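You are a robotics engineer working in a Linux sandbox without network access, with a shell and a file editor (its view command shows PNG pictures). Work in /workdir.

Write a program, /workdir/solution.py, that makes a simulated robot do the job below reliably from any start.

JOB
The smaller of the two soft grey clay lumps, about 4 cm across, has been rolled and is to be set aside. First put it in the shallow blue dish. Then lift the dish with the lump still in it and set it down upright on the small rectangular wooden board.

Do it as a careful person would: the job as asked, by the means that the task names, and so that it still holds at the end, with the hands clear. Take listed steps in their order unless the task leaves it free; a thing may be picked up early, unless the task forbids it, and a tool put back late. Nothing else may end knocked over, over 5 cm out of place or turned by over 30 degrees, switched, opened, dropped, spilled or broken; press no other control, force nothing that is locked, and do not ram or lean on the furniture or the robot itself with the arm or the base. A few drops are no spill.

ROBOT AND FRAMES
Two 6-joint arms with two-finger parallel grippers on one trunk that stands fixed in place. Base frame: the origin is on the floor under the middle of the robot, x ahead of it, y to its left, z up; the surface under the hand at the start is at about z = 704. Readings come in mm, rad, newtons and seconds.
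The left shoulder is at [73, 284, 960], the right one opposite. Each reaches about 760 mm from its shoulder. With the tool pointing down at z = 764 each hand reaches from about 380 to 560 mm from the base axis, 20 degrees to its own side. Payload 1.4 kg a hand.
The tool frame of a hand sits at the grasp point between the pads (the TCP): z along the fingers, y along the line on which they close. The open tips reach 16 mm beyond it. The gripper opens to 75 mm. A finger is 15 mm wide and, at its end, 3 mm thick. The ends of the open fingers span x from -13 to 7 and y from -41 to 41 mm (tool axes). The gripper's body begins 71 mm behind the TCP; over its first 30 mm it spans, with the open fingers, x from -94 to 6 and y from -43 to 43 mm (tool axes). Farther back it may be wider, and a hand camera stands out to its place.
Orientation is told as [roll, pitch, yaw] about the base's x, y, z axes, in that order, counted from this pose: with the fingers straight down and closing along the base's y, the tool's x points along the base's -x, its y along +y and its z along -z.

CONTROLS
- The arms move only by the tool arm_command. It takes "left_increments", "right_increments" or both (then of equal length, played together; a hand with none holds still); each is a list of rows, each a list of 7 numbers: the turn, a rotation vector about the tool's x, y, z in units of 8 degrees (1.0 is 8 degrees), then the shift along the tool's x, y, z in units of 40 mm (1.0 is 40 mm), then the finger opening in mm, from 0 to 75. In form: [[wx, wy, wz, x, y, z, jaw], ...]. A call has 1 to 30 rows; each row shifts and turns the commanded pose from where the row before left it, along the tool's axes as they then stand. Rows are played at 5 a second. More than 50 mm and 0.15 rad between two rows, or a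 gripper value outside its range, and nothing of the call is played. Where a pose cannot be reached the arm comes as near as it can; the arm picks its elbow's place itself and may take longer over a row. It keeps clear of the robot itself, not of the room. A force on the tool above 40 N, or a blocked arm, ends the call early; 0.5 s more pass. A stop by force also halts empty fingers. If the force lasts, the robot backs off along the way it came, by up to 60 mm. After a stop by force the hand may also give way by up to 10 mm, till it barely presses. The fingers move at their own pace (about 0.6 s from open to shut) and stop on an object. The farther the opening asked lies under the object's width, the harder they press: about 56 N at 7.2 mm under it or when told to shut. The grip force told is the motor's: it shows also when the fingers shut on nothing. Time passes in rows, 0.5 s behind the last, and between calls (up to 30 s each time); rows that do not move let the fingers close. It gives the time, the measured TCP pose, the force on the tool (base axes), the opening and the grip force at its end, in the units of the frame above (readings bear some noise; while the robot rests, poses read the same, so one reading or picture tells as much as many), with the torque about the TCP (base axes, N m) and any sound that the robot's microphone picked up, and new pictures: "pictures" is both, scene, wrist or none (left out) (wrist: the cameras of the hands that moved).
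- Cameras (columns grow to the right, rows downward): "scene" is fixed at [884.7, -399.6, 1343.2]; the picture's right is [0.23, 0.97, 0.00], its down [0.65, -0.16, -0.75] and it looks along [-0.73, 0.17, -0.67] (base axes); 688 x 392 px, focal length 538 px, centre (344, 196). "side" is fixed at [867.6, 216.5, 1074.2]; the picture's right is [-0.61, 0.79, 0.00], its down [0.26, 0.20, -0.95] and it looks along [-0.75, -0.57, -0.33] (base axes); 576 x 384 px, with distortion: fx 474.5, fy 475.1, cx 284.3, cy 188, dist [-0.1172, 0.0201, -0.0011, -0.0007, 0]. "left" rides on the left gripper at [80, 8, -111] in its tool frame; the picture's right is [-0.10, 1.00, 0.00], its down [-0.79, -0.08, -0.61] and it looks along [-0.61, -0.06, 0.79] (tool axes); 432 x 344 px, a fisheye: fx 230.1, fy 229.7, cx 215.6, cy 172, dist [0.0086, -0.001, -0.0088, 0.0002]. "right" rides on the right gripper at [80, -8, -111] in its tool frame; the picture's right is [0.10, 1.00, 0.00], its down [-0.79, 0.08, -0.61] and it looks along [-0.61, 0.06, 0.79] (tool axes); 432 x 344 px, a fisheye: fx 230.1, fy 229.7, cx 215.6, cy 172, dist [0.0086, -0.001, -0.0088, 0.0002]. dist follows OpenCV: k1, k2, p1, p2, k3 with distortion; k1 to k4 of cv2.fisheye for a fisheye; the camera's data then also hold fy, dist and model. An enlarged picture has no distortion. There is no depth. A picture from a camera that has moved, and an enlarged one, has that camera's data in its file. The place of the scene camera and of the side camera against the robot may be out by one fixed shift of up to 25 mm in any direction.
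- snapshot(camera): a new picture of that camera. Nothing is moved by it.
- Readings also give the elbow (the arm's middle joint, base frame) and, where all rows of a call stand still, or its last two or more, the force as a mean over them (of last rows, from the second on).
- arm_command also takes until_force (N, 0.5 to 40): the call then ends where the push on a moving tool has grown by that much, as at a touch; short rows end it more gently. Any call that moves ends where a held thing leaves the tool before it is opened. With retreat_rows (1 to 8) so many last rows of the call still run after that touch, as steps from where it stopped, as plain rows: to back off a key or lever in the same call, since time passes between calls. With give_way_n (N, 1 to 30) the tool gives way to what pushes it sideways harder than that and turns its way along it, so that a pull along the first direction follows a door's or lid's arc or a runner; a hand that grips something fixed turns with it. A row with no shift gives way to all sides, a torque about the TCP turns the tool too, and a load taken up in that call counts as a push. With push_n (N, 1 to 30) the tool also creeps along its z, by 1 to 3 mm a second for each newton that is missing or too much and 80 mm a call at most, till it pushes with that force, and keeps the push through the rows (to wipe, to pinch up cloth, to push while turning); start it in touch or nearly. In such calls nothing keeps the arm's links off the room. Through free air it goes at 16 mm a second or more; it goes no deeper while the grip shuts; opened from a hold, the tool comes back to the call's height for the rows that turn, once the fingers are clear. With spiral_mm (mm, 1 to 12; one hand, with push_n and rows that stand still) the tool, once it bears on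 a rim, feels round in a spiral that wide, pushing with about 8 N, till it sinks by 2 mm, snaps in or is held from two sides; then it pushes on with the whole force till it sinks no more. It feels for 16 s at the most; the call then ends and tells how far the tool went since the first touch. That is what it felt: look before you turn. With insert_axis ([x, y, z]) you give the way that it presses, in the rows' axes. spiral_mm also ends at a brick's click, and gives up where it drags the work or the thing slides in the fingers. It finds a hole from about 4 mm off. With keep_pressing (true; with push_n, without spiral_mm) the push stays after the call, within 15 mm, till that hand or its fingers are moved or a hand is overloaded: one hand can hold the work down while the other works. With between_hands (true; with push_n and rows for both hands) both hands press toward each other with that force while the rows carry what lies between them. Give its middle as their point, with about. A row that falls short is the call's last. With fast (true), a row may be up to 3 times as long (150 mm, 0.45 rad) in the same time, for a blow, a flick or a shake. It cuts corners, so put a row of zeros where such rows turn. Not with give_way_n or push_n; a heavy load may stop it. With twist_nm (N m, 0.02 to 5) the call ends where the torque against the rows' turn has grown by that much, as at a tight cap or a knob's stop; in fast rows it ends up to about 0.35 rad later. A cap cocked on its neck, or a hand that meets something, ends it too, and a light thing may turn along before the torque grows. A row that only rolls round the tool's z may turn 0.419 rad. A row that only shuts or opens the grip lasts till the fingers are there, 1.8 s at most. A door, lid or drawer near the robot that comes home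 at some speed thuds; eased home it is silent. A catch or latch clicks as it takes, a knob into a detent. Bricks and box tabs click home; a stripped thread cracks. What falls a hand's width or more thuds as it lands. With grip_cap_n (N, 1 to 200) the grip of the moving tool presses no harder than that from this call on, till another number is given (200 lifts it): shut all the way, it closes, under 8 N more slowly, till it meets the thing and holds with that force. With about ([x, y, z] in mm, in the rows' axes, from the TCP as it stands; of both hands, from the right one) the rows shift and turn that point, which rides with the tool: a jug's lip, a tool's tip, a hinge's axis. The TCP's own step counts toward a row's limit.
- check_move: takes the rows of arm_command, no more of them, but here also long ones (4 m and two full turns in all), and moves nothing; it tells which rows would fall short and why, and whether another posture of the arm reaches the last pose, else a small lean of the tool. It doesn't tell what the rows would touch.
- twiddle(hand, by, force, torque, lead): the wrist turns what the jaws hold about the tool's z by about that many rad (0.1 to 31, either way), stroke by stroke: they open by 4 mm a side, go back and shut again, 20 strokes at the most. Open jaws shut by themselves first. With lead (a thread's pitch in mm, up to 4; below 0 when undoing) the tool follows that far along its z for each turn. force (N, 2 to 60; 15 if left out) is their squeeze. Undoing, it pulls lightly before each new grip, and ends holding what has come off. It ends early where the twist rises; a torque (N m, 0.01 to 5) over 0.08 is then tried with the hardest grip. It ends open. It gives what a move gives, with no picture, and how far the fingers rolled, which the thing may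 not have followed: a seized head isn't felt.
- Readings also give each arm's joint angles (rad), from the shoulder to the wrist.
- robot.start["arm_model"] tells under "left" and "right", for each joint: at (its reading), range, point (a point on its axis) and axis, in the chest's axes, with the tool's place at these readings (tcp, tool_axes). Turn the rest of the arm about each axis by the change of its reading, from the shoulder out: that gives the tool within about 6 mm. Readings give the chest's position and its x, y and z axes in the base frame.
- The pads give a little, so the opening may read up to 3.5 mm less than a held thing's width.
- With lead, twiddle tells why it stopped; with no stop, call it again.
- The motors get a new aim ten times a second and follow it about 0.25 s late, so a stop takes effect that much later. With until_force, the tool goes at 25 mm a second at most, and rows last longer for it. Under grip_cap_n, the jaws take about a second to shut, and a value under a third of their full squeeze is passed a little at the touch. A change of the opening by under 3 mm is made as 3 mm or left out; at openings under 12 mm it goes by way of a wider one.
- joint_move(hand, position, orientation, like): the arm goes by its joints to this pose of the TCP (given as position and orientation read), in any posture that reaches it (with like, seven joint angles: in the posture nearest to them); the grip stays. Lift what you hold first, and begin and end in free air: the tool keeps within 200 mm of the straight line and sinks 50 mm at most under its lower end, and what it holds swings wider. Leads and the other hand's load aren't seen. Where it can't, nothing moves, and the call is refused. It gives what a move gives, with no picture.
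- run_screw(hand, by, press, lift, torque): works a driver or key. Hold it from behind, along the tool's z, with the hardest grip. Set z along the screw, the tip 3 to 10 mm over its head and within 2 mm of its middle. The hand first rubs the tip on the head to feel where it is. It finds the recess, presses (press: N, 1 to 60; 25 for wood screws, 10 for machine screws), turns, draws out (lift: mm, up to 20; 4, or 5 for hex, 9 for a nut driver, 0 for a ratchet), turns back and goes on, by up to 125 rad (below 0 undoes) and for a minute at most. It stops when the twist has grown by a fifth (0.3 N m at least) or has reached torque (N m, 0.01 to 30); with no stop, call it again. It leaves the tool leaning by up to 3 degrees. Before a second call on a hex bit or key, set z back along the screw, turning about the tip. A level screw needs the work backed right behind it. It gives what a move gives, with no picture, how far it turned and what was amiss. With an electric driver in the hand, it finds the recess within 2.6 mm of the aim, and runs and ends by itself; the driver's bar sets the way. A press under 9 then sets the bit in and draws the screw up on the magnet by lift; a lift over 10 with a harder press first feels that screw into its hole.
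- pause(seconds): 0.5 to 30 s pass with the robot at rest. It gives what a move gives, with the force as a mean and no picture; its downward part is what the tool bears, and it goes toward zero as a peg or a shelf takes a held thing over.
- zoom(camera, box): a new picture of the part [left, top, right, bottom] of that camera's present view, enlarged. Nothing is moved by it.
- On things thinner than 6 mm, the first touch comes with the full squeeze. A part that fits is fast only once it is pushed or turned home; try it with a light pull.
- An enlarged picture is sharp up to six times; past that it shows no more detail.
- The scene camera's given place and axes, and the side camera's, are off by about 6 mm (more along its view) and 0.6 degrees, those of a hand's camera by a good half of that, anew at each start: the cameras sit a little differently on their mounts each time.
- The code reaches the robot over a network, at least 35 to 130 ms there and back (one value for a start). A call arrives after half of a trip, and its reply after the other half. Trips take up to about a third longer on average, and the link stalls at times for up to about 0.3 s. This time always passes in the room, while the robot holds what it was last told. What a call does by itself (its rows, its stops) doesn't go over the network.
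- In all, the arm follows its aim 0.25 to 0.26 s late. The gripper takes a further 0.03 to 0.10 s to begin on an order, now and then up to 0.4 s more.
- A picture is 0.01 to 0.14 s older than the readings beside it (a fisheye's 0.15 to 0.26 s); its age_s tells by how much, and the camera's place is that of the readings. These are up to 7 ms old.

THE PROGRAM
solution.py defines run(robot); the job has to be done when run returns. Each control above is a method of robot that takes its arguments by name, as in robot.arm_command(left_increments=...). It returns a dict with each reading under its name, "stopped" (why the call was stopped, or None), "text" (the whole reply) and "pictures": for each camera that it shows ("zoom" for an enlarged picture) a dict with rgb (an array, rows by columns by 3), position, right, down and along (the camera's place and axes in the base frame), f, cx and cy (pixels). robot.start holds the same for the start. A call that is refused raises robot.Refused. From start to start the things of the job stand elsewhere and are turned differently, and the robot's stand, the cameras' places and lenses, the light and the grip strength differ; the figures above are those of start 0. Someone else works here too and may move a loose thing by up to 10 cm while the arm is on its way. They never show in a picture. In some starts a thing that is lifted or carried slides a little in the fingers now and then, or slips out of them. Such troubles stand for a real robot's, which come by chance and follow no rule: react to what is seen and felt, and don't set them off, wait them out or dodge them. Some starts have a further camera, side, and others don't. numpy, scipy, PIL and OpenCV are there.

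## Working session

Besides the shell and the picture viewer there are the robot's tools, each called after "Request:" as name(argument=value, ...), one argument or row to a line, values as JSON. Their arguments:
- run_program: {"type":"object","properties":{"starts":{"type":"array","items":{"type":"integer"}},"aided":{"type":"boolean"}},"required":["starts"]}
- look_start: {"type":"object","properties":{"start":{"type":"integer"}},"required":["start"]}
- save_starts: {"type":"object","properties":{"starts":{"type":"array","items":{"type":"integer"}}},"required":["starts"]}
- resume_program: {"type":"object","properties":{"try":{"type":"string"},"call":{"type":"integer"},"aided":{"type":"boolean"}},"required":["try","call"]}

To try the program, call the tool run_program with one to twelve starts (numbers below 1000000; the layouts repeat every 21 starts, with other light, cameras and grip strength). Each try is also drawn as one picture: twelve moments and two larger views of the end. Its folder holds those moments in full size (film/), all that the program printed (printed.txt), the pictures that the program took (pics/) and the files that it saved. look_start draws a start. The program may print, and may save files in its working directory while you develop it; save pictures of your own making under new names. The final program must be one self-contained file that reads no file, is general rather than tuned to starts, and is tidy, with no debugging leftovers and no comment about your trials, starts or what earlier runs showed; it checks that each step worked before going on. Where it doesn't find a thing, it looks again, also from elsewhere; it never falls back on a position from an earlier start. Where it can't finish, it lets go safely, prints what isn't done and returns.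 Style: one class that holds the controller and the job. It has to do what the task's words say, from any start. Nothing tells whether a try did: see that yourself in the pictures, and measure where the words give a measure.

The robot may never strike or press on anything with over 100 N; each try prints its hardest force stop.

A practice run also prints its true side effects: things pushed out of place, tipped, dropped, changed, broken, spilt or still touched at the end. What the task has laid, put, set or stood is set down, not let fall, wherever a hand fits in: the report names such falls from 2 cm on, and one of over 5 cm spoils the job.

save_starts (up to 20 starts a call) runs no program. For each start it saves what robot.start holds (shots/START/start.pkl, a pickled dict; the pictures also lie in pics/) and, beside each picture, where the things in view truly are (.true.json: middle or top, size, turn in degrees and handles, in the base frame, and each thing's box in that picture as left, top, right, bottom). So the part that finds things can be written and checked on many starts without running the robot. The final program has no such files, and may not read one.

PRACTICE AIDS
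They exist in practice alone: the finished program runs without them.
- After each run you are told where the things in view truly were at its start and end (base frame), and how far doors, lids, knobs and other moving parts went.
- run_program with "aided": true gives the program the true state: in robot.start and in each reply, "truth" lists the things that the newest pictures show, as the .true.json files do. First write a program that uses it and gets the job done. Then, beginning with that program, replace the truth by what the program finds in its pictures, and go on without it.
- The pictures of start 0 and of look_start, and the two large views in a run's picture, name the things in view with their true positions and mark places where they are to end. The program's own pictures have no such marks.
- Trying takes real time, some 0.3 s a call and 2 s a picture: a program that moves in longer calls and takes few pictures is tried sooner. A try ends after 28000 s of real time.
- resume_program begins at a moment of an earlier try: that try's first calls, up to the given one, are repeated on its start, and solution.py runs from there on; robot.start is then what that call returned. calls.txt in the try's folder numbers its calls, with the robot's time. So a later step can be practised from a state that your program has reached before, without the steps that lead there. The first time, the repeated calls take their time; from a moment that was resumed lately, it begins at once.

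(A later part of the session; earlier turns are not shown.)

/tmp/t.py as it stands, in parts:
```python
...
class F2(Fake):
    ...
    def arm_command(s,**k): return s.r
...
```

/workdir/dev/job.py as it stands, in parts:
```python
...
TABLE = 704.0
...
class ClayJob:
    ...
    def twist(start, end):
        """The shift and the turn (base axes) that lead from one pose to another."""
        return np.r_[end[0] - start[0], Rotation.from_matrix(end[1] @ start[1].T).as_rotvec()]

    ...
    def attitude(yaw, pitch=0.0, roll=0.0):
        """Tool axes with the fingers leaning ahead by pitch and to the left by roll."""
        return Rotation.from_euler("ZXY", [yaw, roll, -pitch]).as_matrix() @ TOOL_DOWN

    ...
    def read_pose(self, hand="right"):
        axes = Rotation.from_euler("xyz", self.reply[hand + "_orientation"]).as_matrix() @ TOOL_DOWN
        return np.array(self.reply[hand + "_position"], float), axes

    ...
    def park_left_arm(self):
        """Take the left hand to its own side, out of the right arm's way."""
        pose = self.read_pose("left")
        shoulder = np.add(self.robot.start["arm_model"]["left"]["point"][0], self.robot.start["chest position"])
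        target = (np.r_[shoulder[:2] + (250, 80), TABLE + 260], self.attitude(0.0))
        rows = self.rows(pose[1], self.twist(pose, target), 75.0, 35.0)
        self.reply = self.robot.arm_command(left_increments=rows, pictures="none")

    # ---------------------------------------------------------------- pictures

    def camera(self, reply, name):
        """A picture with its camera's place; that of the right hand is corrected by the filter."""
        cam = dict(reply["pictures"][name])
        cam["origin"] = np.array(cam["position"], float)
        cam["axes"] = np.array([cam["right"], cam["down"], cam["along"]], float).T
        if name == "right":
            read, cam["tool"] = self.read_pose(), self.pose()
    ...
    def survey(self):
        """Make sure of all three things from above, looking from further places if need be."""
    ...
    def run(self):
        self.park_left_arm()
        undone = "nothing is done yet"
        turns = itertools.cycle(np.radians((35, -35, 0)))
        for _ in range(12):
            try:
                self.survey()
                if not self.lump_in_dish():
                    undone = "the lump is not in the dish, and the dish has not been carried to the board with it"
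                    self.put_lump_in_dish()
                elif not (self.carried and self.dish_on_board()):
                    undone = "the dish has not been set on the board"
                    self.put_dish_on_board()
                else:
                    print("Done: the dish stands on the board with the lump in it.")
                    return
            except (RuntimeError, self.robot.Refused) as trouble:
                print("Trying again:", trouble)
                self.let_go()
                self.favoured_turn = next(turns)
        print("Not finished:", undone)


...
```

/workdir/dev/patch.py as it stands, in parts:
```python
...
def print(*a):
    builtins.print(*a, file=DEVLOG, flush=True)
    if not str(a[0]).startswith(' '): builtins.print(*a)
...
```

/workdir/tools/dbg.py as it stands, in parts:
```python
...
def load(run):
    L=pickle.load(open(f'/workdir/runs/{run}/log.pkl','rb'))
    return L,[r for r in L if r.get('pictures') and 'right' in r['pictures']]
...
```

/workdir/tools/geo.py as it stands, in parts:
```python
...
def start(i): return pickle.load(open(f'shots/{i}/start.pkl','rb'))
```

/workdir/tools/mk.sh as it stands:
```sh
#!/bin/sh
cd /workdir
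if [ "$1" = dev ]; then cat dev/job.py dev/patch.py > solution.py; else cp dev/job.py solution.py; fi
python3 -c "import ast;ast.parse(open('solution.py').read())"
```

```bash
cd /workdir && grep -n -B14 -A8 "out of reach" runs/011_start17/dev.txt | cut -c1-260; echo ======; grep -n -B12 -A3 "held thing left" runs/011_start15/dev.txt | cut -c1-300; echo ======; grep -n -B12 -A3 "held thing left" runs/011_start10/dev.txt | cut -c1-300
```

```text
15-  15.0 LOOK tcpE [2.1 0.6 5.8] rotE [ 1.9 -3.1  0.2] dish(0.14) [478.6 -33.2 704. ] e[  1.6 -17.2] lump(0.97) [321.3 -88.  704. ] e[ 6.3 -7. ]
16-  16.3 move [321.3 -88.  733.3] err [-0.8 -0.4 -1. ] [-0.2  0.2  0.4] n 1 F [-3.6, -2.3, 2.2] w 65.7
17-  21.9 REST off expected [-1.  -0.4  2. ] z [726.4 724.5 720.6 717.3 717.3 717.4] Fz [2.2, 1.6, 2.5, 3.4, 8.3, 1.7]
18-  23.2 move [321.3 -88.  727.2] err [-0.8 -0.6 -1.3] [-0.   0.1  0.2] n 1 F [0.8, 0.7, -2.6] w 65.7
19-  27.4 GRIP 0 cap 5.0 -> 37.0 N 4.0 at [319.7 -89.2 726.2]
20-      true {'lump': ([314.0, -80.0, 715.0], None, 731.0), 'dish': ([477.0, -16.0, 720.0], 0, None), 'board': ([375.0, -395.0, 708.0], 0, None)}
21-  29.4 move [319.7 -89.2 768.2] err [0.6 0.5 0.2] [ 0.2 -0.1 -0.2] n 1 F [-0.2, 0.1, -3.2] w 37.0
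22-  choose dish 0.06 best 0.06 [ 32.5   0.  -15. ]
23-  32.6 move [478.6 -33.2 768.2] err [-0.  -0.8  2.1] [ 0.  -0.2 -0.4] n 1 F [-6.8, -4.4, 0.7] w 37.0
24-  33.4 LOOK tcpE [-4.3 -5.2  4.7] rotE [ 1.5 -3.5  1. ] dish(0.58) [478.  -29.4 704. ] e[  1.  -13.4] [dish true [477.0, -16.0, 720.0] tilt 0] [lump true [473.0, -26.0, 758.0] tilt None]
25-  34.6 move [478.  -29.4 768.2] err [ 1.4 -0.4  1. ] [-0.1 -0.2  0. ] n 1 F [-4.8, -4.1, 0.8] w 37.0
26-  35.4 LOOK tcpE [-6.7 -5.9  5.5] rotE [ 1.5 -3.6  1.9] dish(0.61) [474.9 -27.3 704. ] e[ -2.1 -11.3] [dish true [477.0, -16.0, 720.0] tilt 0] [lump true [480.0, -18.0, 758.0] tilt None]
27-  36.5 move [474.9 -27.3 768.2] err [-1.8  1.2  0.2] [-0.1  0.3  0.1] n 1 F [4.4, 1.7, -0.5] w 37.0
28-  37.2 LOOK tcpE [-6.8 -6.8  5.9] rotE [ 1.5 -3.6  2. ] dish(0.59) [474.6 -27.5 704. ] e[ -2.4 -11.5] [dish true [477.0, -16.0, 720.0] tilt 0] [lump true [476.0, -14.0, 756.0] tilt None]
29:Trying again: a pose is out of reach
30-  39.7 move [472.9 -27.1 742.7] err [-0.2 -1.4 -3. ] [-0.2  0.3 -0.1] n 1 F [4.3, 2.6, -0.8] w 37.0
31-  45.1 REST off expected [1.  0.5 0.6] z [733.8 729.5 728.4 725.9 725.2 725.4] Fz [-0.8, 1.1, 1.0, 1.9, 3.1, 1.6]
32-  relocate lump [317.3 -88. ] -> [475.7 -25.5]
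33-  46.5 GRIP 53 cap None -> 52.8 N 0.1 at [473.7 -26.4 731.2]
34-      true {'lump': ([477.0, -13.0, 720.0], None, 735.0), 'dish': ([477.0, -16.0, 720.0], 0, None), 'board': ([375.0, -395.0, 708.0], 0, None)}
35-  48.6 move [473.7 -26.4 766.2] err [-1.1 -1.   1.3] [-0.2  0.1 -0. ] n 1 F [5.5, 3.2, -1.5] w 52.8
36-  49.6 move [472.6 -27.4 792.5] err [-3.3 -2.8 -3.9] [-0.3  0.5 -0.1] n 1 F [0.2, 0.9, -1.8] w 52.8
37-  52.0 move [ 395.  -212.9  894. ] err [1.7 3.6 1.7] [ 0.7 -0.3  0.1] n 1 F [0.7, -0.3, -1.4] w 18.8
======
80-  112.6 LOOK tcpE [-0.1  7.1  2.8] rotE [-1.4 -3.1  2.9] dish(0.49) [396.5 -70.5 704. ] e[-3.5 -6.5] lump(0.55) [391.2 -66.7 708.5] e[0.2 2.3]
81-  114.3 move [354.7 -85.4 734.8] err [2.  0.4 0.8] [ 0.2 -0.1 -0. ] n 1 F [-3.0, -2.4, 1.2] w 19.9
82-  116.8 GRIP 0 cap 200.0 -> 5.9 N 58.3 at [356.3 -84.  735.3]
83-      true {'lump': ([391.0, -69.0, 725.0], None, 742.0), 'dish': ([400.0, -64.0, 720.0], 1, None), 'board': ([325.0, -360.0, 708.0], 0, None)}
84-  118.5 GRIP 16 cap None -> 16.0 N 0.1 at [356.6 -83.5 735.3]
85-      true {'lump': ([392.0, -68.0, 724.0], None, 740.0), 'dish': ([401.0, -63.0, 720.0], 0, None), 'board': ([325.0, -360.0, 708.0], 0, None)}
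86-  121.0 move [353.3 -85.9 739.5] err [ 0.1 -0.8  0.4] [-0.1  0.1 -0.1] n 2 F [-0.3, -0.8, -1.7] w 16.0
87-  123.5 GRIP 0 cap 200.0 -> 5.6 N 58.2 at [354.7 -85.4 741.1]
88-      true {'lump': ([393.0, -74.0, 726.0], None, 741.0), 'dish': ([401.0, -67.0, 722.0], 3, None), 'board': ([325.0, -360.0, 708.0], 0, None)}
89-  126.7 move [354.7 -85.4 771.8] err [-0.7 -0.3 -0.5] [ 0.   0.3 -0.1] n 2 F [0.6, 0.5, -3.1] w 5.6
90-  127.5 LOOK tcpE [-0.1  7.1  2.8] rotE [-1.4 -3.1  2.9] [dish true [399.0, -67.0, 751.0] tilt 2] [lump true [391.0, -73.0, 756.0] tilt None]
91-  choose board 0.09 best 0.09 31
92:Trying again: the arm stopped: stopped in row 10 (right hand): the held thing left the tool; the commanded pose is now the measured one
93-  relocate dish [396.5 -70.5] -> [ 368.3 -172.7]
94-  relocate lump [391.2 -66.7] -> [ 368.3 -172.7]
95-  132.4 GRIP 16 cap None -> 16.0 N 0.1 at [ 324.3 -166.5  772.4]
======
65-  105.6 move [ 400.  -298.2  894. ] err [-1.1  0.5  0.6] [ 0.1 -0.5 -0.3] n 1 F [-1.9, 0.3, -1.9] w 3.2
66-  106.4 LOOK tcpE [-0.2  1.6 -2.9] rotE [-0.9  1.   2.3] board(0.97) [ 418.5 -414.5  704. ] e[-6.5 -2.5] dish(0.99) [ 458.1 -182.2  704. ] e[-4.9 -4.2] lump(0.98) [ 457.7 -187.   708.5] e[0.7 1. ]
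67-  choose dish 0.01 best 0.01 [61.5 -1.  15. ]
68-  109.8 move [ 406.3 -158.8  774.3] err [ 0.4 -0.8 -2.1] [-0.6 -0.4  0.2] n 1 F [0.6, 0.5, 2.0] w 20.0
69-  110.6 LOOK tcpE [ 2.1 -1.8 -4. ] rotE [-2.1  0.6  1.9] dish(0.71) [ 458.  -182.1  704. ] e[-5.  -4.1] lump(0.99) [ 458.3 -186.8  708.5] e[1.3 1.2]
70-  112.8 move [ 406.1 -158.7  774.3] err [-0.4 -0.2  0.4] [-0.1  0.2  0.1] n 2 F [-0.6, -0.4, -2.0] w 20.0
71-  113.6 LOOK tcpE [ 2.1 -2.2 -4.2] rotE [-2.2  0.7  1.8] dish(0.82) [ 458.1 -182.2  704. ] e[-4.9 -4.2] lump(0.99) [ 458.7 -186.9  708.5] e[1.7 1.1]
72-  116.5 move [ 411.5 -161.6  755.2] err [ 1.  -0.4  0.2] [-0.1 -0.3  0.1] n 2 F [0.8, 0.9, 1.1] w 20.0
73-  117.3 LOOK tcpE [ 1.8 -1.  -3.5] rotE [-2.3  0.8  1.7] dish(0.47) [ 458.1 -182.2  704. ] e[-4.9 -4.2] lump(0.89) [ 459.1 -186.7  708.5] e[2.1 1.3]
74-  119.1 move [ 417.3 -164.8  734.2] err [1.1 2.1 0.2] [ 0.4 -0.1  0.1] n 1 F [-1.4, -1.1, 1.2] w 20.0
75-  121.7 GRIP 0 cap 200.0 -> 4.0 N 59.8 at [ 418.4 -162.9  734.2]
76-      true {'lump': ([446.0, -196.0, 725.0], None, 738.0), 'dish': ([461.0, -185.0, 721.0], 4, None), 'board': ([425.0, -412.0, 708.0], 0, None)}
77:Trying again: the arm stopped: stopped in row 7 (right hand): the held thing left the tool; the commanded pose is now the measured one
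78-  relocate dish [ 458.1 -182.2] -> [ 453.5 -184.8]
79-  relocate lump [ 459.1 -186.7] -> [ 453.5 -184.8]
80-  126.3 GRIP 16 cap None -> 16.0 N 0.0 at [ 414.3 -165.5  761.6]
```

View /workdir/runs/011_start11/film.png

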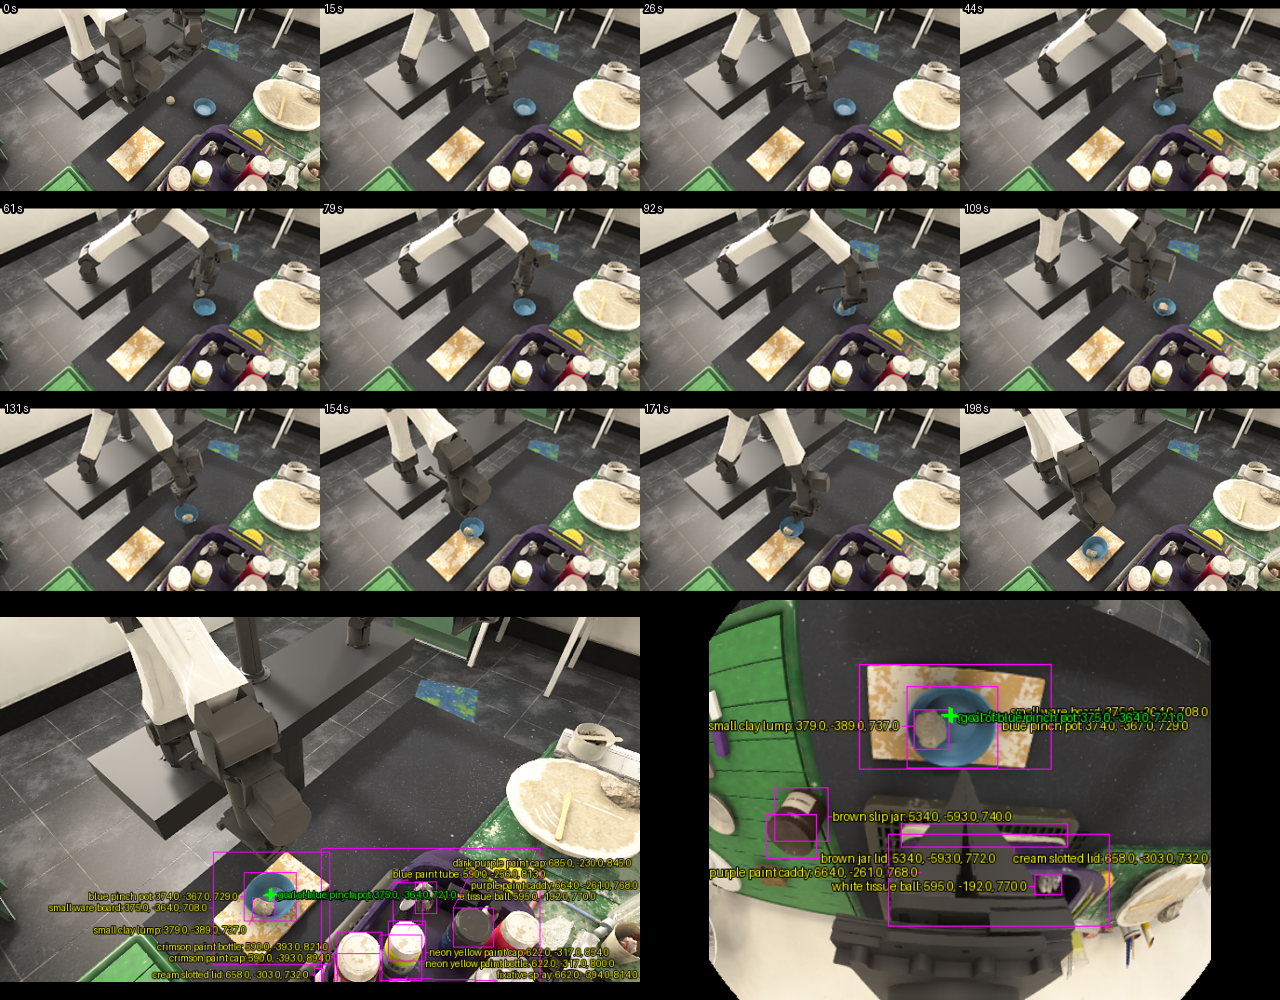

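```bash
cd /workdir && cp dev/job.py dev/job_v3.py && python3 - <<'E'
s=open('dev/job.py').read()
old=s[s.index('        pose = self.read_pose("left")\n'):s.index('    # ---------------------------------------------------------------- pictures')]
new='''        shoulder = np.add(self.robot.start["arm_model"]["left"]["point"][0], self.robot.start["chest position"])
        target = (np.r_[shoulder[:2] + (250, 80), TABLE + 260], self.attitude(0.0))
        for _ in range(3):
            pose = self.read_pose("left")
            if pose[0][1] > shoulder[1]:
                return
            rows = self.rows(pose[1], self.twist(pose, target), 75.0, 35.0)
            self.reply = self.robot.arm_command(left_increments=rows, pictures="none")
        raise RuntimeError("the left hand is still in the way")

'''
s=s.replace(old,new)
s=s.replace('''        self.park_left_arm()
        undone = "nothing is done yet"''','''        undone = "nothing is done yet"''')
s=s.replace('''            try:
                self.survey()
''','''            try:
                self.park_left_arm()
                self.survey()
''')
open('dev/job.py','w').write(s)
E
diff dev/job_v3.py dev/job.py; python3 - <<'E'
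import pickle,glob
for f in sorted(glob.glob('/workdir/runs/009_*/log.pkl')+glob.glob('/workdir/runs/011_*/log.pkl')):
    L=pickle.load(open(f,'rb')); print(f, L[0]['left_position'], L[1]['left_position'])
E
tools/mk.sh dev; cat tools/summ.py
```

```text
246d245
<         pose = self.read_pose("left")
249,250c248,254
<         rows = self.rows(pose[1], self.twist(pose, target), 75.0, 35.0)
<         self.reply = self.robot.arm_command(left_increments=rows, pictures="none")
---
>         for _ in range(3):
>             pose = self.read_pose("left")
>             if pose[0][1] > shoulder[1]:
>                 return
>             rows = self.rows(pose[1], self.twist(pose, target), 75.0, 35.0)
>             self.reply = self.robot.arm_command(left_increments=rows, pictures="none")
>         raise RuntimeError("the left hand is still in the way")
812d815
<         self.park_left_arm()
816a820
>                 self.park_left_arm()
/workdir/runs/009_start1/log.pkl [330.8, 35.2, 893.1] [308.8, 380.3, 964.0]
/workdir/runs/009_start18/log.pkl [270.4, -28.1, 920.5] [307.9, 381.3, 963.0]
/workdir/runs/009_start2/log.pkl [273.3, -16.4, 893.2] [307.1, 382.2, 960.2]
/workdir/runs/009_start3/log.pkl [273.5, -11.9, 893.3] [309.7, 381.2, 962.3]
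/workdir/runs/009_start5/log.pkl [272.9, -20.1, 914.0] [308.1, 381.5, 963.4]
/workdir/runs/009_start7/log.pkl [271.6, 31.5, 920.1] [308.8, 380.7, 963.9]
/workdir/runs/009_start8/log.pkl [272.7, 22.3, 963.0] [306.4, 379.2, 964.1]
/workdir/runs/009_start9/log.pkl [273.2, -10.7, 949.0] [308.4, 380.9, 964.7]
/workdir/runs/011_start10/log.pkl [270.7, -40.7, 893.1] [310.4, 381.9, 963.8]
/workdir/runs/011_start11/log.pkl [271.6, 16.2, 893.0] [310.5, 379.3, 963.6]
/workdir/runs/011_start15/log.pkl [273.5, -20.2, 893.5] [309.3, 379.4, 965.3]
/workdir/runs/011_start16/log.pkl [273.7, -20.0, 942.1] [308.0, 380.5, 963.6]
/workdir/runs/011_start17/log.pkl [272.9, 15.9, 893.1] [306.6, 380.1, 965.6]
import sys,glob,re,os
# compact summary of dev runs: summ.py PREFIX [v]
for d in sorted(glob.glob(f'/workdir/runs/{sys.argv[1]}*')):
    L=open(d+'/dev.txt').read().splitlines()
    out=[];tilts=[]
    for i,l in enumerate(L):
        if not l.startswith(' '): out.append('\n    !'+l[:110]+'\n    ' if not l.startswith('Done') else 'DONE')
        elif 'choose' in l:
            w=l.split(); out.append(f"{w[1]}({w[2]}{'' if w[2]==w[4] else '/'+w[4]})"+re.sub(r'\.\d*| ',' ',' '.join(w[5:])).replace('  ',' ').replace('  ',' '))
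        elif 'REST' in l:
            m=re.search(r'expected \[(.*?)\].*Fz \[(.*)\]',l); F=[float(x) for x in m.group(2).split(',')]
            out.append(f"rest{float(m.group(1).split()[2]):+.0f}/F{max(F):.0f}")
        elif 'GRIP' in l:
            m=re.search(r'GRIP (\d+) cap (\S+) -> ([\d.]+) N ([\d.]+)',l)
            t=L[i+1] if i+1<len(L) else ''
            try:
                T=eval(t.split('true',1)[1]); lu,di,bo=T['lump'][0],T['dish'][0],T['board'][0]
                x=f" l-d({lu[0]-di[0]:.0f},{lu[1]-di[1]:.0f},{lu[2]-di[2]:.0f}) t{T['dish'][1]}" if abs(lu[0]-di[0])<45 and abs(lu[1]-di[1])<45 else ''
                if m.group(2)=='None' and di[2]>724: x+=f" d-b({di[0]-bo[0]:.0f},{di[1]-bo[1]:.0f})"
            except Exception as e: x=''
            out.append((f"G{m.group(3)}/{m.group(4)}N" if m.group(2)!='None' else 'open')+x+';')
        m=re.search(r'dish true \[.*?, ([\d.]+)\] tilt (\d+)',l)
        if m and float(m.group(1))>726: tilts.append((int(m.group(2)),float(m.group(1))))
    clock=[l.split()[0] for l in L if 'LOOK' in l][-1]
    print('==',os.path.basename(d),clock+'s',' '.join(out), 'carry tilt',max([t for t,z in tilts],default=None),'z',min([z for t,z in tilts],default=None))
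```

Request:
run_program(
  starts=[40,41,42,46,48,54,55,56,44,51],
  aided=true,
)

```text
start 40: the program ran to its end; ended at 95 s after 78 calls; force stops 0; side effects: none; picture: runs/012_start40/film.png
truly, at the start (base frame, mm): small clay lump middle [365.0, -131.0, 714.0]; blue pinch pot middle [450.0, -136.0, 720.0], turned -17.0 degrees; small ware board middle [425.0, -329.0, 708.0], turned -90.0 degrees; crimson paint cap middle [640.0, -443.0, 894.0], turned -90.0 degrees; blue paint tube middle [640.0, -306.0, 813.0], turned -98.0 degrees; crimson paint bottle middle [640.0, -443.0, 821.0], turned -90.0 degrees; neon yellow paint cap middle [672.0, -367.0, 854.0], turned -90.0 degrees; blue tube's cap middle [640.0, -306.0, 752.0], turned -98.0 degrees; neon yellow paint bottle middle [672.0, -367.0, 800.0], turned -90.0 degrees; white tissue ball middle [645.0, -242.0, 770.0], turned -90.0 degrees; fixative spray button middle [712.0, -444.0, 902.0], slid to -0.0 (shut 0.0, open 3.0)
truly, at the end (base frame, mm): small clay lump middle [433.0, -334.0, 729.0]; blue pinch pot middle [431.0, -333.0, 729.0], turned -28.0 degrees; small ware board middle [425.0, -329.0, 708.0], turned -90.0 degrees; blue paint tube middle [640.0, -306.0, 813.0], turned -98.0 degrees; crimson paint cap middle [640.0, -443.0, 894.0], turned -90.0 degrees; crimson paint bottle middle [640.0, -443.0, 821.0], turned -90.0 degrees; neon yellow paint cap middle [672.0, -367.0, 854.0], turned -90.0 degrees; blue tube's cap middle [640.0, -306.0, 752.0], turned -98.0 degrees; white tissue ball middle [645.0, -242.0, 770.0], turned -90.0 degrees; neon yellow paint bottle middle [672.0, -367.0, 800.0], turned -90.0 degrees; fixative spray button middle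 [712.0, -444.0, 902.0], slid to -0.0 (shut 0.0, open 3.0); purple paint caddy middle [714.0, -311.0, 768.0], turned -90.0 degrees; fixative spray middle [712.0, -444.0, 814.0], turned -98.0 degrees; dark purple paint cap middle [735.0, -280.0, 845.0], turned -90.0 degrees; black pastel box middle [698.0, -213.0, 770.0], turned -78.0 degrees; cream slotted lid middle [708.0, -353.0, 732.0], turned -95.0 degrees
truly, parts that move: fixative spray button slides from 0 (shut) to 3 (open) mm: -0 at the start, -0 to -0 on the way, -0 at the end
Done: the dish stands on the board with the lump in it.

start 41: the program ran to its end; ended at 102 s after 83 calls; force stops 0; side effects: none; picture: runs/012_start41/film.png
truly, at the start (base frame, mm): small clay lump middle [365.0, -131.0, 714.0]; blue pinch pot middle [478.0, -76.0, 720.0], turned -30.0 degrees; small ware board middle [425.0, -433.0, 708.0], turned -90.0 degrees; blue paint tube middle [640.0, -306.0, 813.0], turned -98.0 degrees; crimson paint cap middle [640.0, -443.0, 894.0], turned -90.0 degrees; neon yellow paint cap middle [672.0, -367.0, 854.0], turned -90.0 degrees; white tissue ball middle [645.0, -242.0, 770.0], turned -90.0 degrees; crimson paint bottle middle [640.0, -443.0, 821.0], turned -90.0 degrees; blue tube's cap middle [640.0, -306.0, 752.0], turned -98.0 degrees; neon yellow paint bottle middle [672.0, -367.0, 800.0], turned -90.0 degrees; fixative spray button middle [712.0, -444.0, 902.0], slid to -0.0 (shut 0.0, open 3.0); dark purple paint cap middle [735.0, -280.0, 845.0], turned -90.0 degrees; black pastel box middle [698.0, -213.0, 770.0], turned -78.0 degrees; purple paint caddy middle [714.0, -311.0, 768.0], turned -90.0 degrees; lime pencil middle [715.0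, -160.0, 803.0], turned 0.0 degrees; fixative spray middle [712.0, -444.0, 814.0], turned -98.0 degrees
truly, at the end (base frame, mm): small clay lump middle [426.0, -442.0, 729.0]; blue pinch pot middle [422.0, -440.0, 729.0], turned -69.0 degrees; small ware board middle [425.0, -433.0, 708.0], turned -90.0 degrees; crimson paint cap middle [640.0, -443.0, 894.0], turned -90.0 degrees; crimson paint bottle middle [640.0, -443.0, 821.0], turned -90.0 degrees; neon yellow paint cap middle [672.0, -367.0, 854.0], turned -90.0 degrees; blue paint tube middle [640.0, -306.0, 813.0], turned -98.0 degrees; brown jar lid middle [584.0, -643.0, 772.0], turned -90.0 degrees; neon yellow paint bottle middle [672.0, -367.0, 800.0], turned -90.0 degrees; blue tube's cap middle [640.0, -306.0, 752.0], turned -98.0 degrees; fixative spray button middle [712.0, -444.0, 902.0], slid to -0.0 (shut 0.0, open 3.0); brown slip jar middle [584.0, -643.0, 740.0], turned -90.0 degrees; fixative spray middle [712.0, -444.0, 814.0], turned -98.0 degrees; white tissue ball middle [645.0, -242.0, 770.0], turned -90.0 degrees; cream slotted lid middle [708.0, -353.0, 732.0], turned -95.0 degrees; purple paint caddy middle [714.0, -311.0, 768.0], turned -90.0 degrees
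truly, parts that move: fixative spray button slides from 0 (shut) to 3 (open) mm: -0 at the start, -0 to -0 on the way, -0 at the end
Done: the dish stands on the board with the lump in it.

start 42: the program ran to its end; ended at 111 s after 95 calls; force stops 0; side effects: none; picture: runs/012_start42/film.png
truly, at the start (base frame, mm): small clay lump middle [315.0, -131.0, 714.0]; blue pinch pot middle [436.0, -92.0, 720.0], turned 146.0 degrees; small ware board middle [375.0, -435.0, 708.0], turned -90.0 degrees; crimson paint cap middle [590.0, -443.0, 894.0], turned -90.0 degrees; crimson paint bottle middle [590.0, -443.0, 821.0], turned -90.0 degrees; neon yellow paint cap middle [622.0, -367.0, 854.0], turned -90.0 degrees; blue paint tube middle [590.0, -306.0, 813.0], turned -98.0 degrees; neon yellow paint bottle middle [622.0, -367.0, 800.0], turned -90.0 degrees; fixative spray button middle [662.0, -444.0, 902.0], slid to -0.0 (shut 0.0, open 3.0); blue tube's cap middle [590.0, -306.0, 752.0], turned -98.0 degrees; white tissue ball middle [595.0, -242.0, 770.0], turned -90.0 degrees; brown jar lid middle [534.0, -643.0, 772.0], turned -90.0 degrees; fixative spray middle [662.0, -444.0, 814.0], turned -98.0 degrees; dark purple paint cap middle [685.0, -280.0, 845.0], turned -90.0 degrees; brown slip jar middle [534.0, -643.0, 740.0], turned -90.0 degrees; purple paint caddy middle [664.0, -311.0, 768.0], turned -90.0 degrees
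truly, at the end (base frame, mm): small clay lump middle [370.0, -444.0, 729.0]; blue pinch pot middle [379.0, -441.0, 729.0], turned 109.0 degrees; small ware board middle [375.0, -435.0, 708.0], turned -90.0 degrees; crimson paint cap middle [590.0, -443.0, 894.0], turned -90.0 degrees; crimson paint bottle middle [590.0, -443.0, 821.0], turned -90.0 degrees; neon yellow paint cap middle [622.0, -367.0, 854.0], turned -90.0 degrees; blue paint tube middle [590.0, -306.0, 813.0], turned -98.0 degrees; neon yellow paint bottle middle [622.0, -367.0, 800.0], turned -90.0 degrees; brown jar lid middle [534.0, -643.0, 772.0], turned -90.0 degrees; blue tube's cap middle [590.0, -306.0, 752.0], turned -98.0 degrees; fixative spray button middle [662.0, -444.0, 902.0], slid to -0.0 (shut 0.0, open 3.0); brown slip jar middle [534.0, -643.0, 740.0], turned -90.0 degrees; fixative spray middle [662.0, -444.0, 814.0], turned -98.0 degrees; white tissue ball middle [595.0, -242.0, 770.0], turned -90.0 degrees; cream slotted lid middle [658.0, -353.0, 732.0], turned -95.0 degrees; purple paint caddy middle [664.0, -311.0, 768.0], turned -90.0 degrees
truly, parts that move: fixative spray button slides from 0 (shut) to 3 (open) mm: -0 at the start, -0 to -0 on the way, -0 at the end
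Done: the dish stands on the board with the lump in it.

start 46: the program ran to its end; ended at 108 s after 86 calls; force stops 0; side effects: none; picture: runs/012_start46/film.png
truly, at the start (base frame, mm): small clay lump middle [365.0, -181.0, 714.0]; blue pinch pot middle [462.0, -180.0, 720.0], turned -71.0 degrees; small ware board middle [425.0, -478.0, 708.0], turned -90.0 degrees; blue paint tube middle [640.0, -356.0, 813.0], turned -98.0 degrees; crimson paint cap middle [640.0, -493.0, 894.0], turned -90.0 degrees; crimson paint bottle middle [640.0, -493.0, 821.0], turned -90.0 degrees; neon yellow paint cap middle [672.0, -417.0, 854.0], turned -90.0 degrees; white tissue ball middle [645.0, -292.0, 770.0], turned -90.0 degrees; neon yellow paint bottle middle [672.0, -417.0, 800.0], turned -90.0 degrees; fixative spray button middle [712.0, -494.0, 902.0], slid to -0.0 (shut 0.0, open 3.0)
truly, at the end (base frame, mm): small clay lump middle [429.0, -499.0, 733.0]; blue pinch pot middle [435.0, -482.0, 729.0], turned -89.0 degrees; small ware board middle [425.0, -478.0, 708.0], turned -90.0 degrees; crimson paint cap middle [640.0, -493.0, 894.0], turned -90.0 degrees; crimson paint bottle middle [640.0, -493.0, 821.0], turned -90.0 degrees; neon yellow paint cap middle [672.0, -417.0, 854.0], turned -90.0 degrees; blue paint tube middle [640.0, -356.0, 813.0], turned -98.0 degrees; neon yellow paint bottle middle [672.0, -417.0, 800.0], turned -90.0 degrees; brown jar lid middle [584.0, -693.0, 772.0], turned -90.0 degrees; fixative spray button middle [712.0, -494.0, 902.0], slid to -0.0 (shut 0.0, open 3.0); fixative spray middle [712.0, -494.0, 814.0], turned -98.0 degrees; brown slip jar middle [584.0, -693.0, 740.0],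 turned -90.0 degrees; white tissue ball middle [645.0, -292.0, 770.0], turned -90.0 degrees; cream slotted lid middle [708.0, -403.0, 732.0], turned -95.0 degrees; purple paint caddy middle [714.0, -361.0, 768.0], turned -90.0 degrees; dark purple paint cap middle [735.0, -330.0, 845.0], turned -90.0 degrees
truly, parts that move: fixative spray button slides from 0 (shut) to 3 (open) mm: -0 at the start, -0 to -0 on the way, -0 at the end
Done: the dish stands on the board with the lump in it.

start 48: the program ran to its end; ended at 103 s after 80 calls; force stops 0; side effects: none; picture: runs/012_start48/film.png
truly, at the start (base frame, mm): small clay lump middle [315.0, -131.0, 714.0]; blue pinch pot middle [383.0, -44.0, 720.0], turned 57.0 degrees; small ware board middle [375.0, -401.0, 708.0], turned -90.0 degrees; crimson paint cap middle [590.0, -443.0, 894.0], turned -90.0 degrees; blue paint tube middle [590.0, -306.0, 813.0], turned -98.0 degrees; neon yellow paint cap middle [622.0, -367.0, 854.0], turned -90.0 degrees; crimson paint bottle middle [590.0, -443.0, 821.0], turned -90.0 degrees; blue tube's cap middle [590.0, -306.0, 752.0], turned -98.0 degrees; white tissue ball middle [595.0, -242.0, 770.0], turned -90.0 degrees; neon yellow paint bottle middle [622.0, -367.0, 800.0], turned -90.0 degrees; fixative spray button middle [662.0, -444.0, 902.0], slid to -0.0 (shut 0.0, open 3.0)
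truly, at the end (base frame, mm): small clay lump middle [380.0, -385.0, 729.0]; blue pinch pot middle [380.0, -397.0, 729.0], turned 8.0 degrees; small ware board middle [375.0, -401.0, 708.0], turned -90.0 degrees; crimson paint cap middle [590.0, -443.0, 894.0], turned -90.0 degrees; crimson paint bottle middle [590.0, -443.0, 821.0], turned -90.0 degrees; blue paint tube middle [590.0, -306.0, 813.0], turned -98.0 degrees; neon yellow paint cap middle [622.0, -367.0, 854.0], turned -90.0 degrees; neon yellow paint bottle middle [622.0, -367.0, 800.0], turned -90.0 degrees; blue tube's cap middle [590.0, -306.0, 752.0], turned -98.0 degrees; white tissue ball middle [595.0, -242.0, 770.0], turned -90.0 degrees; fixative spray button middle [662.0, -444.0, 902.0], slid to -0.0 (shut 0.0, open 3.0); fixative spray middle [662.0, -444.0, 814.0], turned -98.0 degrees; brown jar lid middle [534.0, -643.0, 772.0], turned -90.0 degrees; brown slip jar middle [534.0, -643.0, 740.0], turned -90.0 degrees; purple paint caddy middle [664.0, -311.0, 768.0], turned -90.0 degrees; cream slotted lid middle [658.0, -353.0, 732.0], turned -95.0 degrees
truly, parts that move: fixative spray button slides from 0 (shut) to 3 (open) mm: -0 at the start, -0 to -0 on the way, -0 at the end
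Done: the dish stands on the board with the lump in it.

start 54: the program ran to its end; ended at 118 s after 94 calls; force stops 0; side effects: none; picture: runs/012_start54/film.png
truly, at the start (base frame, mm): small clay lump middle [315.0, -81.0, 714.0]; blue pinch pot middle [450.0, 33.0, 720.0], turned 94.0 degrees; small ware board middle [375.0, -336.0, 708.0], turned -90.0 degrees; blue paint tube middle [590.0, -256.0, 813.0], turned -98.0 degrees; crimson paint cap middle [590.0, -393.0, 894.0], turned -90.0 degrees; neon yellow paint cap middle [622.0, -317.0, 854.0], turned -90.0 degrees; white tissue ball middle [595.0, -192.0, 770.0], turned -90.0 degrees; crimson paint bottle middle [590.0, -393.0, 821.0], turned -90.0 degrees; neon yellow paint bottle middle [622.0, -317.0, 800.0], turned -90.0 degrees; black pastel box middle [648.0, -163.0, 770.0], turned -78.0 degrees; fixative spray button middle [662.0, -394.0, 902.0], slid to -0.0 (shut 0.0, open 3.0); dark purple paint cap middle [685.0, -230.0, 845.0], turned -90.0 degrees; purple paint caddy middle [664.0, -261.0, 768.0], turned -90.0 degrees; fixative spray middle [662.0, -394.0, 814.0], turned -98.0 degrees; dark purple paint bottle middle [685.0, -230.0, 794.0], turned -90.0 degrees; cream slotted lid middle [658.0, -303.0, 732.0], turned -95.0 degrees
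truly, at the end (base frame, mm): small clay lump middle [375.0, -338.0, 729.0]; blue pinch pot middle [381.0, -340.0, 729.0], turned 56.0 degrees; small ware board middle [375.0, -336.0, 708.0], turned -90.0 degrees; crimson paint cap middle [590.0, -393.0, 894.0], turned -90.0 degrees; crimson paint bottle middle [590.0, -393.0, 821.0], turned -90.0 degrees; blue paint tube middle [590.0, -256.0, 813.0], turned -98.0 degrees; neon yellow paint cap middle [622.0, -317.0, 854.0], turned -90.0 degrees; neon yellow paint bottle middle [622.0, -317.0, 800.0], turned -90.0 degrees; white tissue ball middle [595.0, -192.0, 770.0], turned -90.0 degrees; fixative spray button middle [662.0, -394.0, 902.0], slid to -0.0 (shut 0.0, open 3.0); fixative spray middle [662.0, -394.0, 814.0], turned -98.0 degrees; brown jar lid middle [534.0, -593.0, 772.0], turned -90.0 degrees; purple paint caddy middle [664.0, -261.0, 768.0], turned -90.0 degrees; cream slotted lid middle [658.0, -303.0, 732.0], turned -95.0 degrees; dark purple paint cap middle [685.0, -230.0, 845.0], turned -90.0 degrees; brown slip jar middle [534.0, -593.0, 740.0], turned -90.0 degrees
truly, parts that move: fixative spray button slides from 0 (shut) to 3 (open) mm: -0 at the start, -0 to -0 on the way, -0 at the end; turntable plate turns from 0 (shut) to 360 (open) degrees: -0 at the start, -0 to -0 on the way, -0 at the end
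Done: the dish stands on the board with the lump in it.

start 55: the program ran to its end; ended at 99 s after 81 calls; force stops 0; side effects: none; picture: runs/012_start55/film.png
truly, at the start (base frame, mm): small clay lump middle [315.0, -181.0, 714.0]; blue pinch pot middle [492.0, -103.0, 720.0], turned -97.0 degrees; small ware board middle [375.0, -419.0, 708.0], turned -90.0 degrees; blue paint tube middle [590.0, -356.0, 813.0], turned -98.0 degrees; crimson paint cap middle [590.0, -493.0, 894.0], turned -90.0 degrees; white tissue ball middle [595.0, -292.0, 770.0], turned -90.0 degrees; neon yellow paint cap middle [622.0, -417.0, 854.0], turned -90.0 degrees; blue tube's cap middle [590.0, -356.0, 752.0], turned -98.0 degrees; crimson paint bottle middle [590.0, -493.0, 821.0], turned -90.0 degrees; neon yellow paint bottle middle [622.0, -417.0, 800.0], turned -90.0 degrees; black pastel box middle [648.0, -263.0, 770.0], turned -78.0 degrees; dark purple paint cap middle [685.0, -330.0, 845.0], turned -90.0 degrees; lime pencil middle [665.0, -210.0, 803.0], turned 0.0 degrees
truly, at the end (base frame, mm): small clay lump middle [378.0, -423.0, 729.0]; blue pinch pot middle [376.0, -423.0, 729.0], turned -132.0 degrees; small ware board middle [375.0, -419.0, 708.0], turned -90.0 degrees; crimson paint cap middle [590.0, -493.0, 894.0], turned -90.0 degrees; blue paint tube middle [590.0, -356.0, 813.0], turned -98.0 degrees; crimson paint bottle middle [590.0, -493.0, 821.0], turned -90.0 degrees; neon yellow paint cap middle [622.0, -417.0, 854.0], turned -90.0 degrees; blue tube's cap middle [590.0, -356.0, 752.0], turned -98.0 degrees; neon yellow paint bottle middle [622.0, -417.0, 800.0], turned -90.0 degrees; white tissue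 ball middle [595.0, -292.0, 770.0], turned -90.0 degrees; fixative spray button middle [662.0, -494.0, 902.0], slid to -0.0 (shut 0.0, open 3.0); fixative spray middle [662.0, -494.0, 814.0], turned -98.0 degrees; purple paint caddy middle [664.0, -361.0, 768.0], turned -90.0 degrees; cream slotted lid middle [658.0, -403.0, 732.0], turned -95.0 degrees; brown jar lid middle [534.0, -693.0, 772.0], turned -90.0 degrees; dark purple paint cap middle [685.0, -330.0, 845.0], turned -90.0 degrees
truly, parts that move: turntable plate turns from 0 (shut) to 360 (open) degrees: -0 at the start, -0 to -0 on the way, -0 at the end; fixative spray button slides from 0 (shut) to 3 (open) mm: -0 at the start, -0 to -0 on the way, -0 at the end
Done: the dish stands on the board with the lump in it.

start 56: the program ran to its end; ended at 106 s after 87 calls; force stops 0; side effects: none; picture: runs/012_start56/film.png
truly, at the start (base frame, mm): small clay lump middle [315.0, -131.0, 714.0]; blue pinch pot middle [412.0, -21.0, 720.0], turned -100.0 degrees; small ware board middle [375.0, -396.0, 708.0], turned -90.0 degrees; blue paint tube middle [590.0, -306.0, 813.0], turned -98.0 degrees; crimson paint cap middle [590.0, -443.0, 894.0], turned -90.0 degrees; neon yellow paint cap middle [622.0, -367.0, 854.0], turned -90.0 degrees; white tissue ball middle [595.0, -242.0, 770.0], turned -90.0 degrees; blue tube's cap middle [590.0, -306.0, 752.0], turned -98.0 degrees; crimson paint bottle middle [590.0, -443.0, 821.0], turned -90.0 degrees; neon yellow paint bottle middle [622.0, -367.0, 800.0], turned -90.0 degrees; dark purple paint cap middle [685.0, -280.0, 845.0], turned -90.0 degrees; fixative spray button middle [662.0, -444.0, 902.0], slid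 to -0.0 (shut 0.0, open 3.0); black pastel box middle [648.0, -213.0, 770.0], turned -78.0 degrees; purple paint caddy middle [664.0, -311.0, 768.0], turned -90.0 degrees; lime pencil middle [665.0, -160.0, 803.0], turned 0.0 degrees; dark purple paint bottle middle [685.0, -280.0, 794.0], turned -90.0 degrees
truly, at the end (base frame, mm): small clay lump middle [376.0, -397.0, 729.0]; blue pinch pot middle [380.0, -399.0, 729.0], turned -156.0 degrees; small ware board middle [375.0, -396.0, 708.0], turned -90.0 degrees; crimson paint cap middle [590.0, -443.0, 894.0], turned -90.0 degrees; crimson paint bottle middle [590.0, -443.0, 821.0], turned -90.0 degrees; blue paint tube middle [590.0, -306.0, 813.0], turned -98.0 degrees; neon yellow paint cap middle [622.0, -367.0, 854.0], turned -90.0 degrees; neon yellow paint bottle middle [622.0, -367.0, 800.0], turned -90.0 degrees; blue tube's cap middle [590.0, -306.0, 752.0], turned -98.0 degrees; white tissue ball middle [595.0, -242.0, 770.0], turned -90.0 degrees; fixative spray button middle [662.0, -444.0, 902.0], slid to -0.0 (shut 0.0, open 3.0); brown jar lid middle [534.0, -643.0, 772.0], turned -90.0 degrees; fixative spray middle [662.0, -444.0, 814.0], turned -98.0 degrees; brown slip jar middle [534.0, -643.0, 740.0], turned -90.0 degrees; purple paint caddy middle [664.0, -311.0, 768.0], turned -90.0 degrees; cream slotted lid middle [658.0, -353.0, 732.0], turned -95.0 degrees
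truly, parts that move: fixative spray button slides from 0 (shut) to 3 (open) mm: -0 at the start, -0 to -0 on the way, -0 at the end; turntable plate turns from 0 (shut) to 360 (open) degrees: -0 at the start, -0 to -0 on the way, -0 at the end
Done: the dish stands on the board with the lump in it.

start 44: the program ran to its end; ended at 102 s after 83 calls; force stops 0; side effects: none; picture: runs/012_start44/film.png
truly, at the start (base frame, mm): small clay lump middle [315.0, -181.0, 714.0]; blue pinch pot middle [497.0, -61.0, 720.0], turned 122.0 degrees; small ware board middle [375.0, -384.0, 708.0], turned -90.0 degrees; blue paint tube middle [590.0, -356.0, 813.0], turned -98.0 degrees; crimson paint cap middle [590.0, -493.0, 894.0], turned -90.0 degrees; neon yellow paint cap middle [622.0, -417.0, 854.0], turned -90.0 degrees; crimson paint bottle middle [590.0, -493.0, 821.0], turned -90.0 degrees; white tissue ball middle [595.0, -292.0, 770.0], turned -90.0 degrees; blue tube's cap middle [590.0, -356.0, 752.0], turned -98.0 degrees; neon yellow paint bottle middle [622.0, -417.0, 800.0], turned -90.0 degrees; fixative spray button middle [662.0, -494.0, 902.0], slid to -0.0 (shut 0.0, open 3.0); dark purple paint cap middle [685.0, -330.0, 845.0], turned -90.0 degrees; black pastel box middle [648.0, -263.0, 770.0], turned -78.0 degrees; purple paint caddy middle [664.0, -361.0, 768.0], turned -90.0 degrees; fixative spray middle [662.0, -494.0, 814.0], turned -98.0 degrees; dark purple paint bottle middle [685.0, -330.0, 794.0], turned -90.0 degrees
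truly, at the end (base frame, mm): small clay lump middle [381.0, -385.0, 729.0]; blue pinch pot middle [378.0, -388.0, 729.0], turned 88.0 degrees; small ware board middle [375.0, -384.0, 708.0], turned -90.0 degrees; blue paint tube middle [590.0, -356.0, 813.0], turned -98.0 degrees; crimson paint cap middle [590.0, -493.0, 894.0], turned -90.0 degrees; neon yellow paint cap middle [622.0, -417.0, 854.0], turned -90.0 degrees; crimson paint bottle middle [590.0, -493.0, 821.0], turned -90.0 degrees; blue tube's cap middle [590.0, -356.0, 752.0], turned -98.0 degrees; white tissue ball middle [595.0, -292.0, 770.0], turned -90.0 degrees; neon yellow paint bottle middle [622.0, -417.0, 800.0], turned -90.0 degrees; fixative spray button middle [662.0, -494.0, 902.0], slid to -0.0 (shut 0.0, open 3.0); purple paint caddy middle [664.0, -361.0, 768.0], turned -90.0 degrees; dark purple paint cap middle [685.0, -330.0, 845.0], turned -90.0 degrees; black pastel box middle [648.0, -263.0, 770.0], turned -78.0 degrees; fixative spray middle [662.0, -494.0, 814.0], turned -98.0 degrees; cream slotted lid middle [658.0, -403.0, 732.0], turned -95.0 degrees
truly, parts that move: fixative spray button slides from 0 (shut) to 3 (open) mm: -0 at the start, -0 to -0 on the way, -0 at the end; turntable plate turns from 0 (shut) to 360 (open) degrees: -0 at the start, -0 to -0 on the way, -0 at the end
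Done: the dish stands on the board with the lump in it.

start 51: the program ran to its end; ended at 103 s after 87 calls; force stops 0; side effects: none; picture: runs/012_start51/film.png
truly, at the start (base frame, mm): small clay lump middle [265.0, -181.0, 714.0]; blue pinch pot middle [444.0, -86.0, 720.0], turned 152.0 degrees; small ware board middle [325.0, -413.0, 708.0], turned -90.0 degrees; blue paint tube middle [540.0, -356.0, 813.0], turned -98.0 degrees; white tissue ball middle [545.0, -292.0, 770.0], turned -90.0 degrees; neon yellow paint cap middle [572.0, -417.0, 854.0], turned -90.0 degrees; blue tube's cap middle [540.0, -356.0, 752.0], turned -98.0 degrees; crimson paint cap middle [540.0, -493.0, 894.0], turned -90.0 degrees; neon yellow paint bottle middle [572.0, -417.0, 800.0], turned -90.0 degrees; crimson paint bottle middle [540.0, -493.0, 821.0], turned -90.0 degrees; black pastel box middle [598.0, -263.0, 770.0], turned -78.0 degrees; dark purple paint cap middle [635.0, -330.0, 845.0], turned -90.0 degrees; lime pencil middle [615.0, -210.0, 803.0], turned 0.0 degrees; glue cap middle [648.0, -268.0, 825.0], turned -90.0 degrees; purple paint caddy middle [614.0, -361.0, 768.0], turned -90.0 degrees; dark purple paint bottle middle [635.0, -330.0, 794.0], turned -90.0 degrees
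truly, at the end (base frame, mm): small clay lump middle [323.0, -418.0, 729.0]; blue pinch pot middle [324.0, -417.0, 729.0], turned 111.0 degrees; small ware board middle [325.0, -413.0, 708.0], turned -90.0 degrees; crimson paint cap middle [540.0, -493.0, 894.0], turned -90.0 degrees; blue paint tube middle [540.0, -356.0, 813.0], turned -98.0 degrees; crimson paint bottle middle [540.0, -493.0, 821.0], turned -90.0 degrees; neon yellow paint cap middle [572.0, -417.0, 854.0], turned -90.0 degrees; blue tube's cap middle [540.0, -356.0, 752.0], turned -98.0 degrees; neon yellow paint bottle middle [572.0, -417.0, 800.0], turned -90.0 degrees; white tissue ball middle [545.0, -292.0, 770.0], turned -90.0 degrees; fixative spray button middle [612.0, -494.0, 902.0], slid to -0.0 (shut 0.0, open 3.0); fixative spray middle [612.0, -494.0, 814.0], turned -98.0 degrees; purple paint caddy middle [614.0, -361.0, 768.0], turned -90.0 degrees; cream slotted lid middle [608.0, -403.0, 732.0], turned -95.0 degrees; dark purple paint cap middle [635.0, -330.0, 845.0], turned -90.0 degrees; brown jar lid middle [484.0, -693.0, 772.0], turned -90.0 degrees
truly, parts that move: turntable plate turns from 0 (shut) to 360 (open) degrees: -0 at the start, -0 to -0 on the way, -0 at the end; fixative spray button slides from 0 (shut) to 3 (open) mm: -0 at the start, -0 to -0 on the way, -0 at the end
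Done: the dish stands on the board with the lump in it.
```

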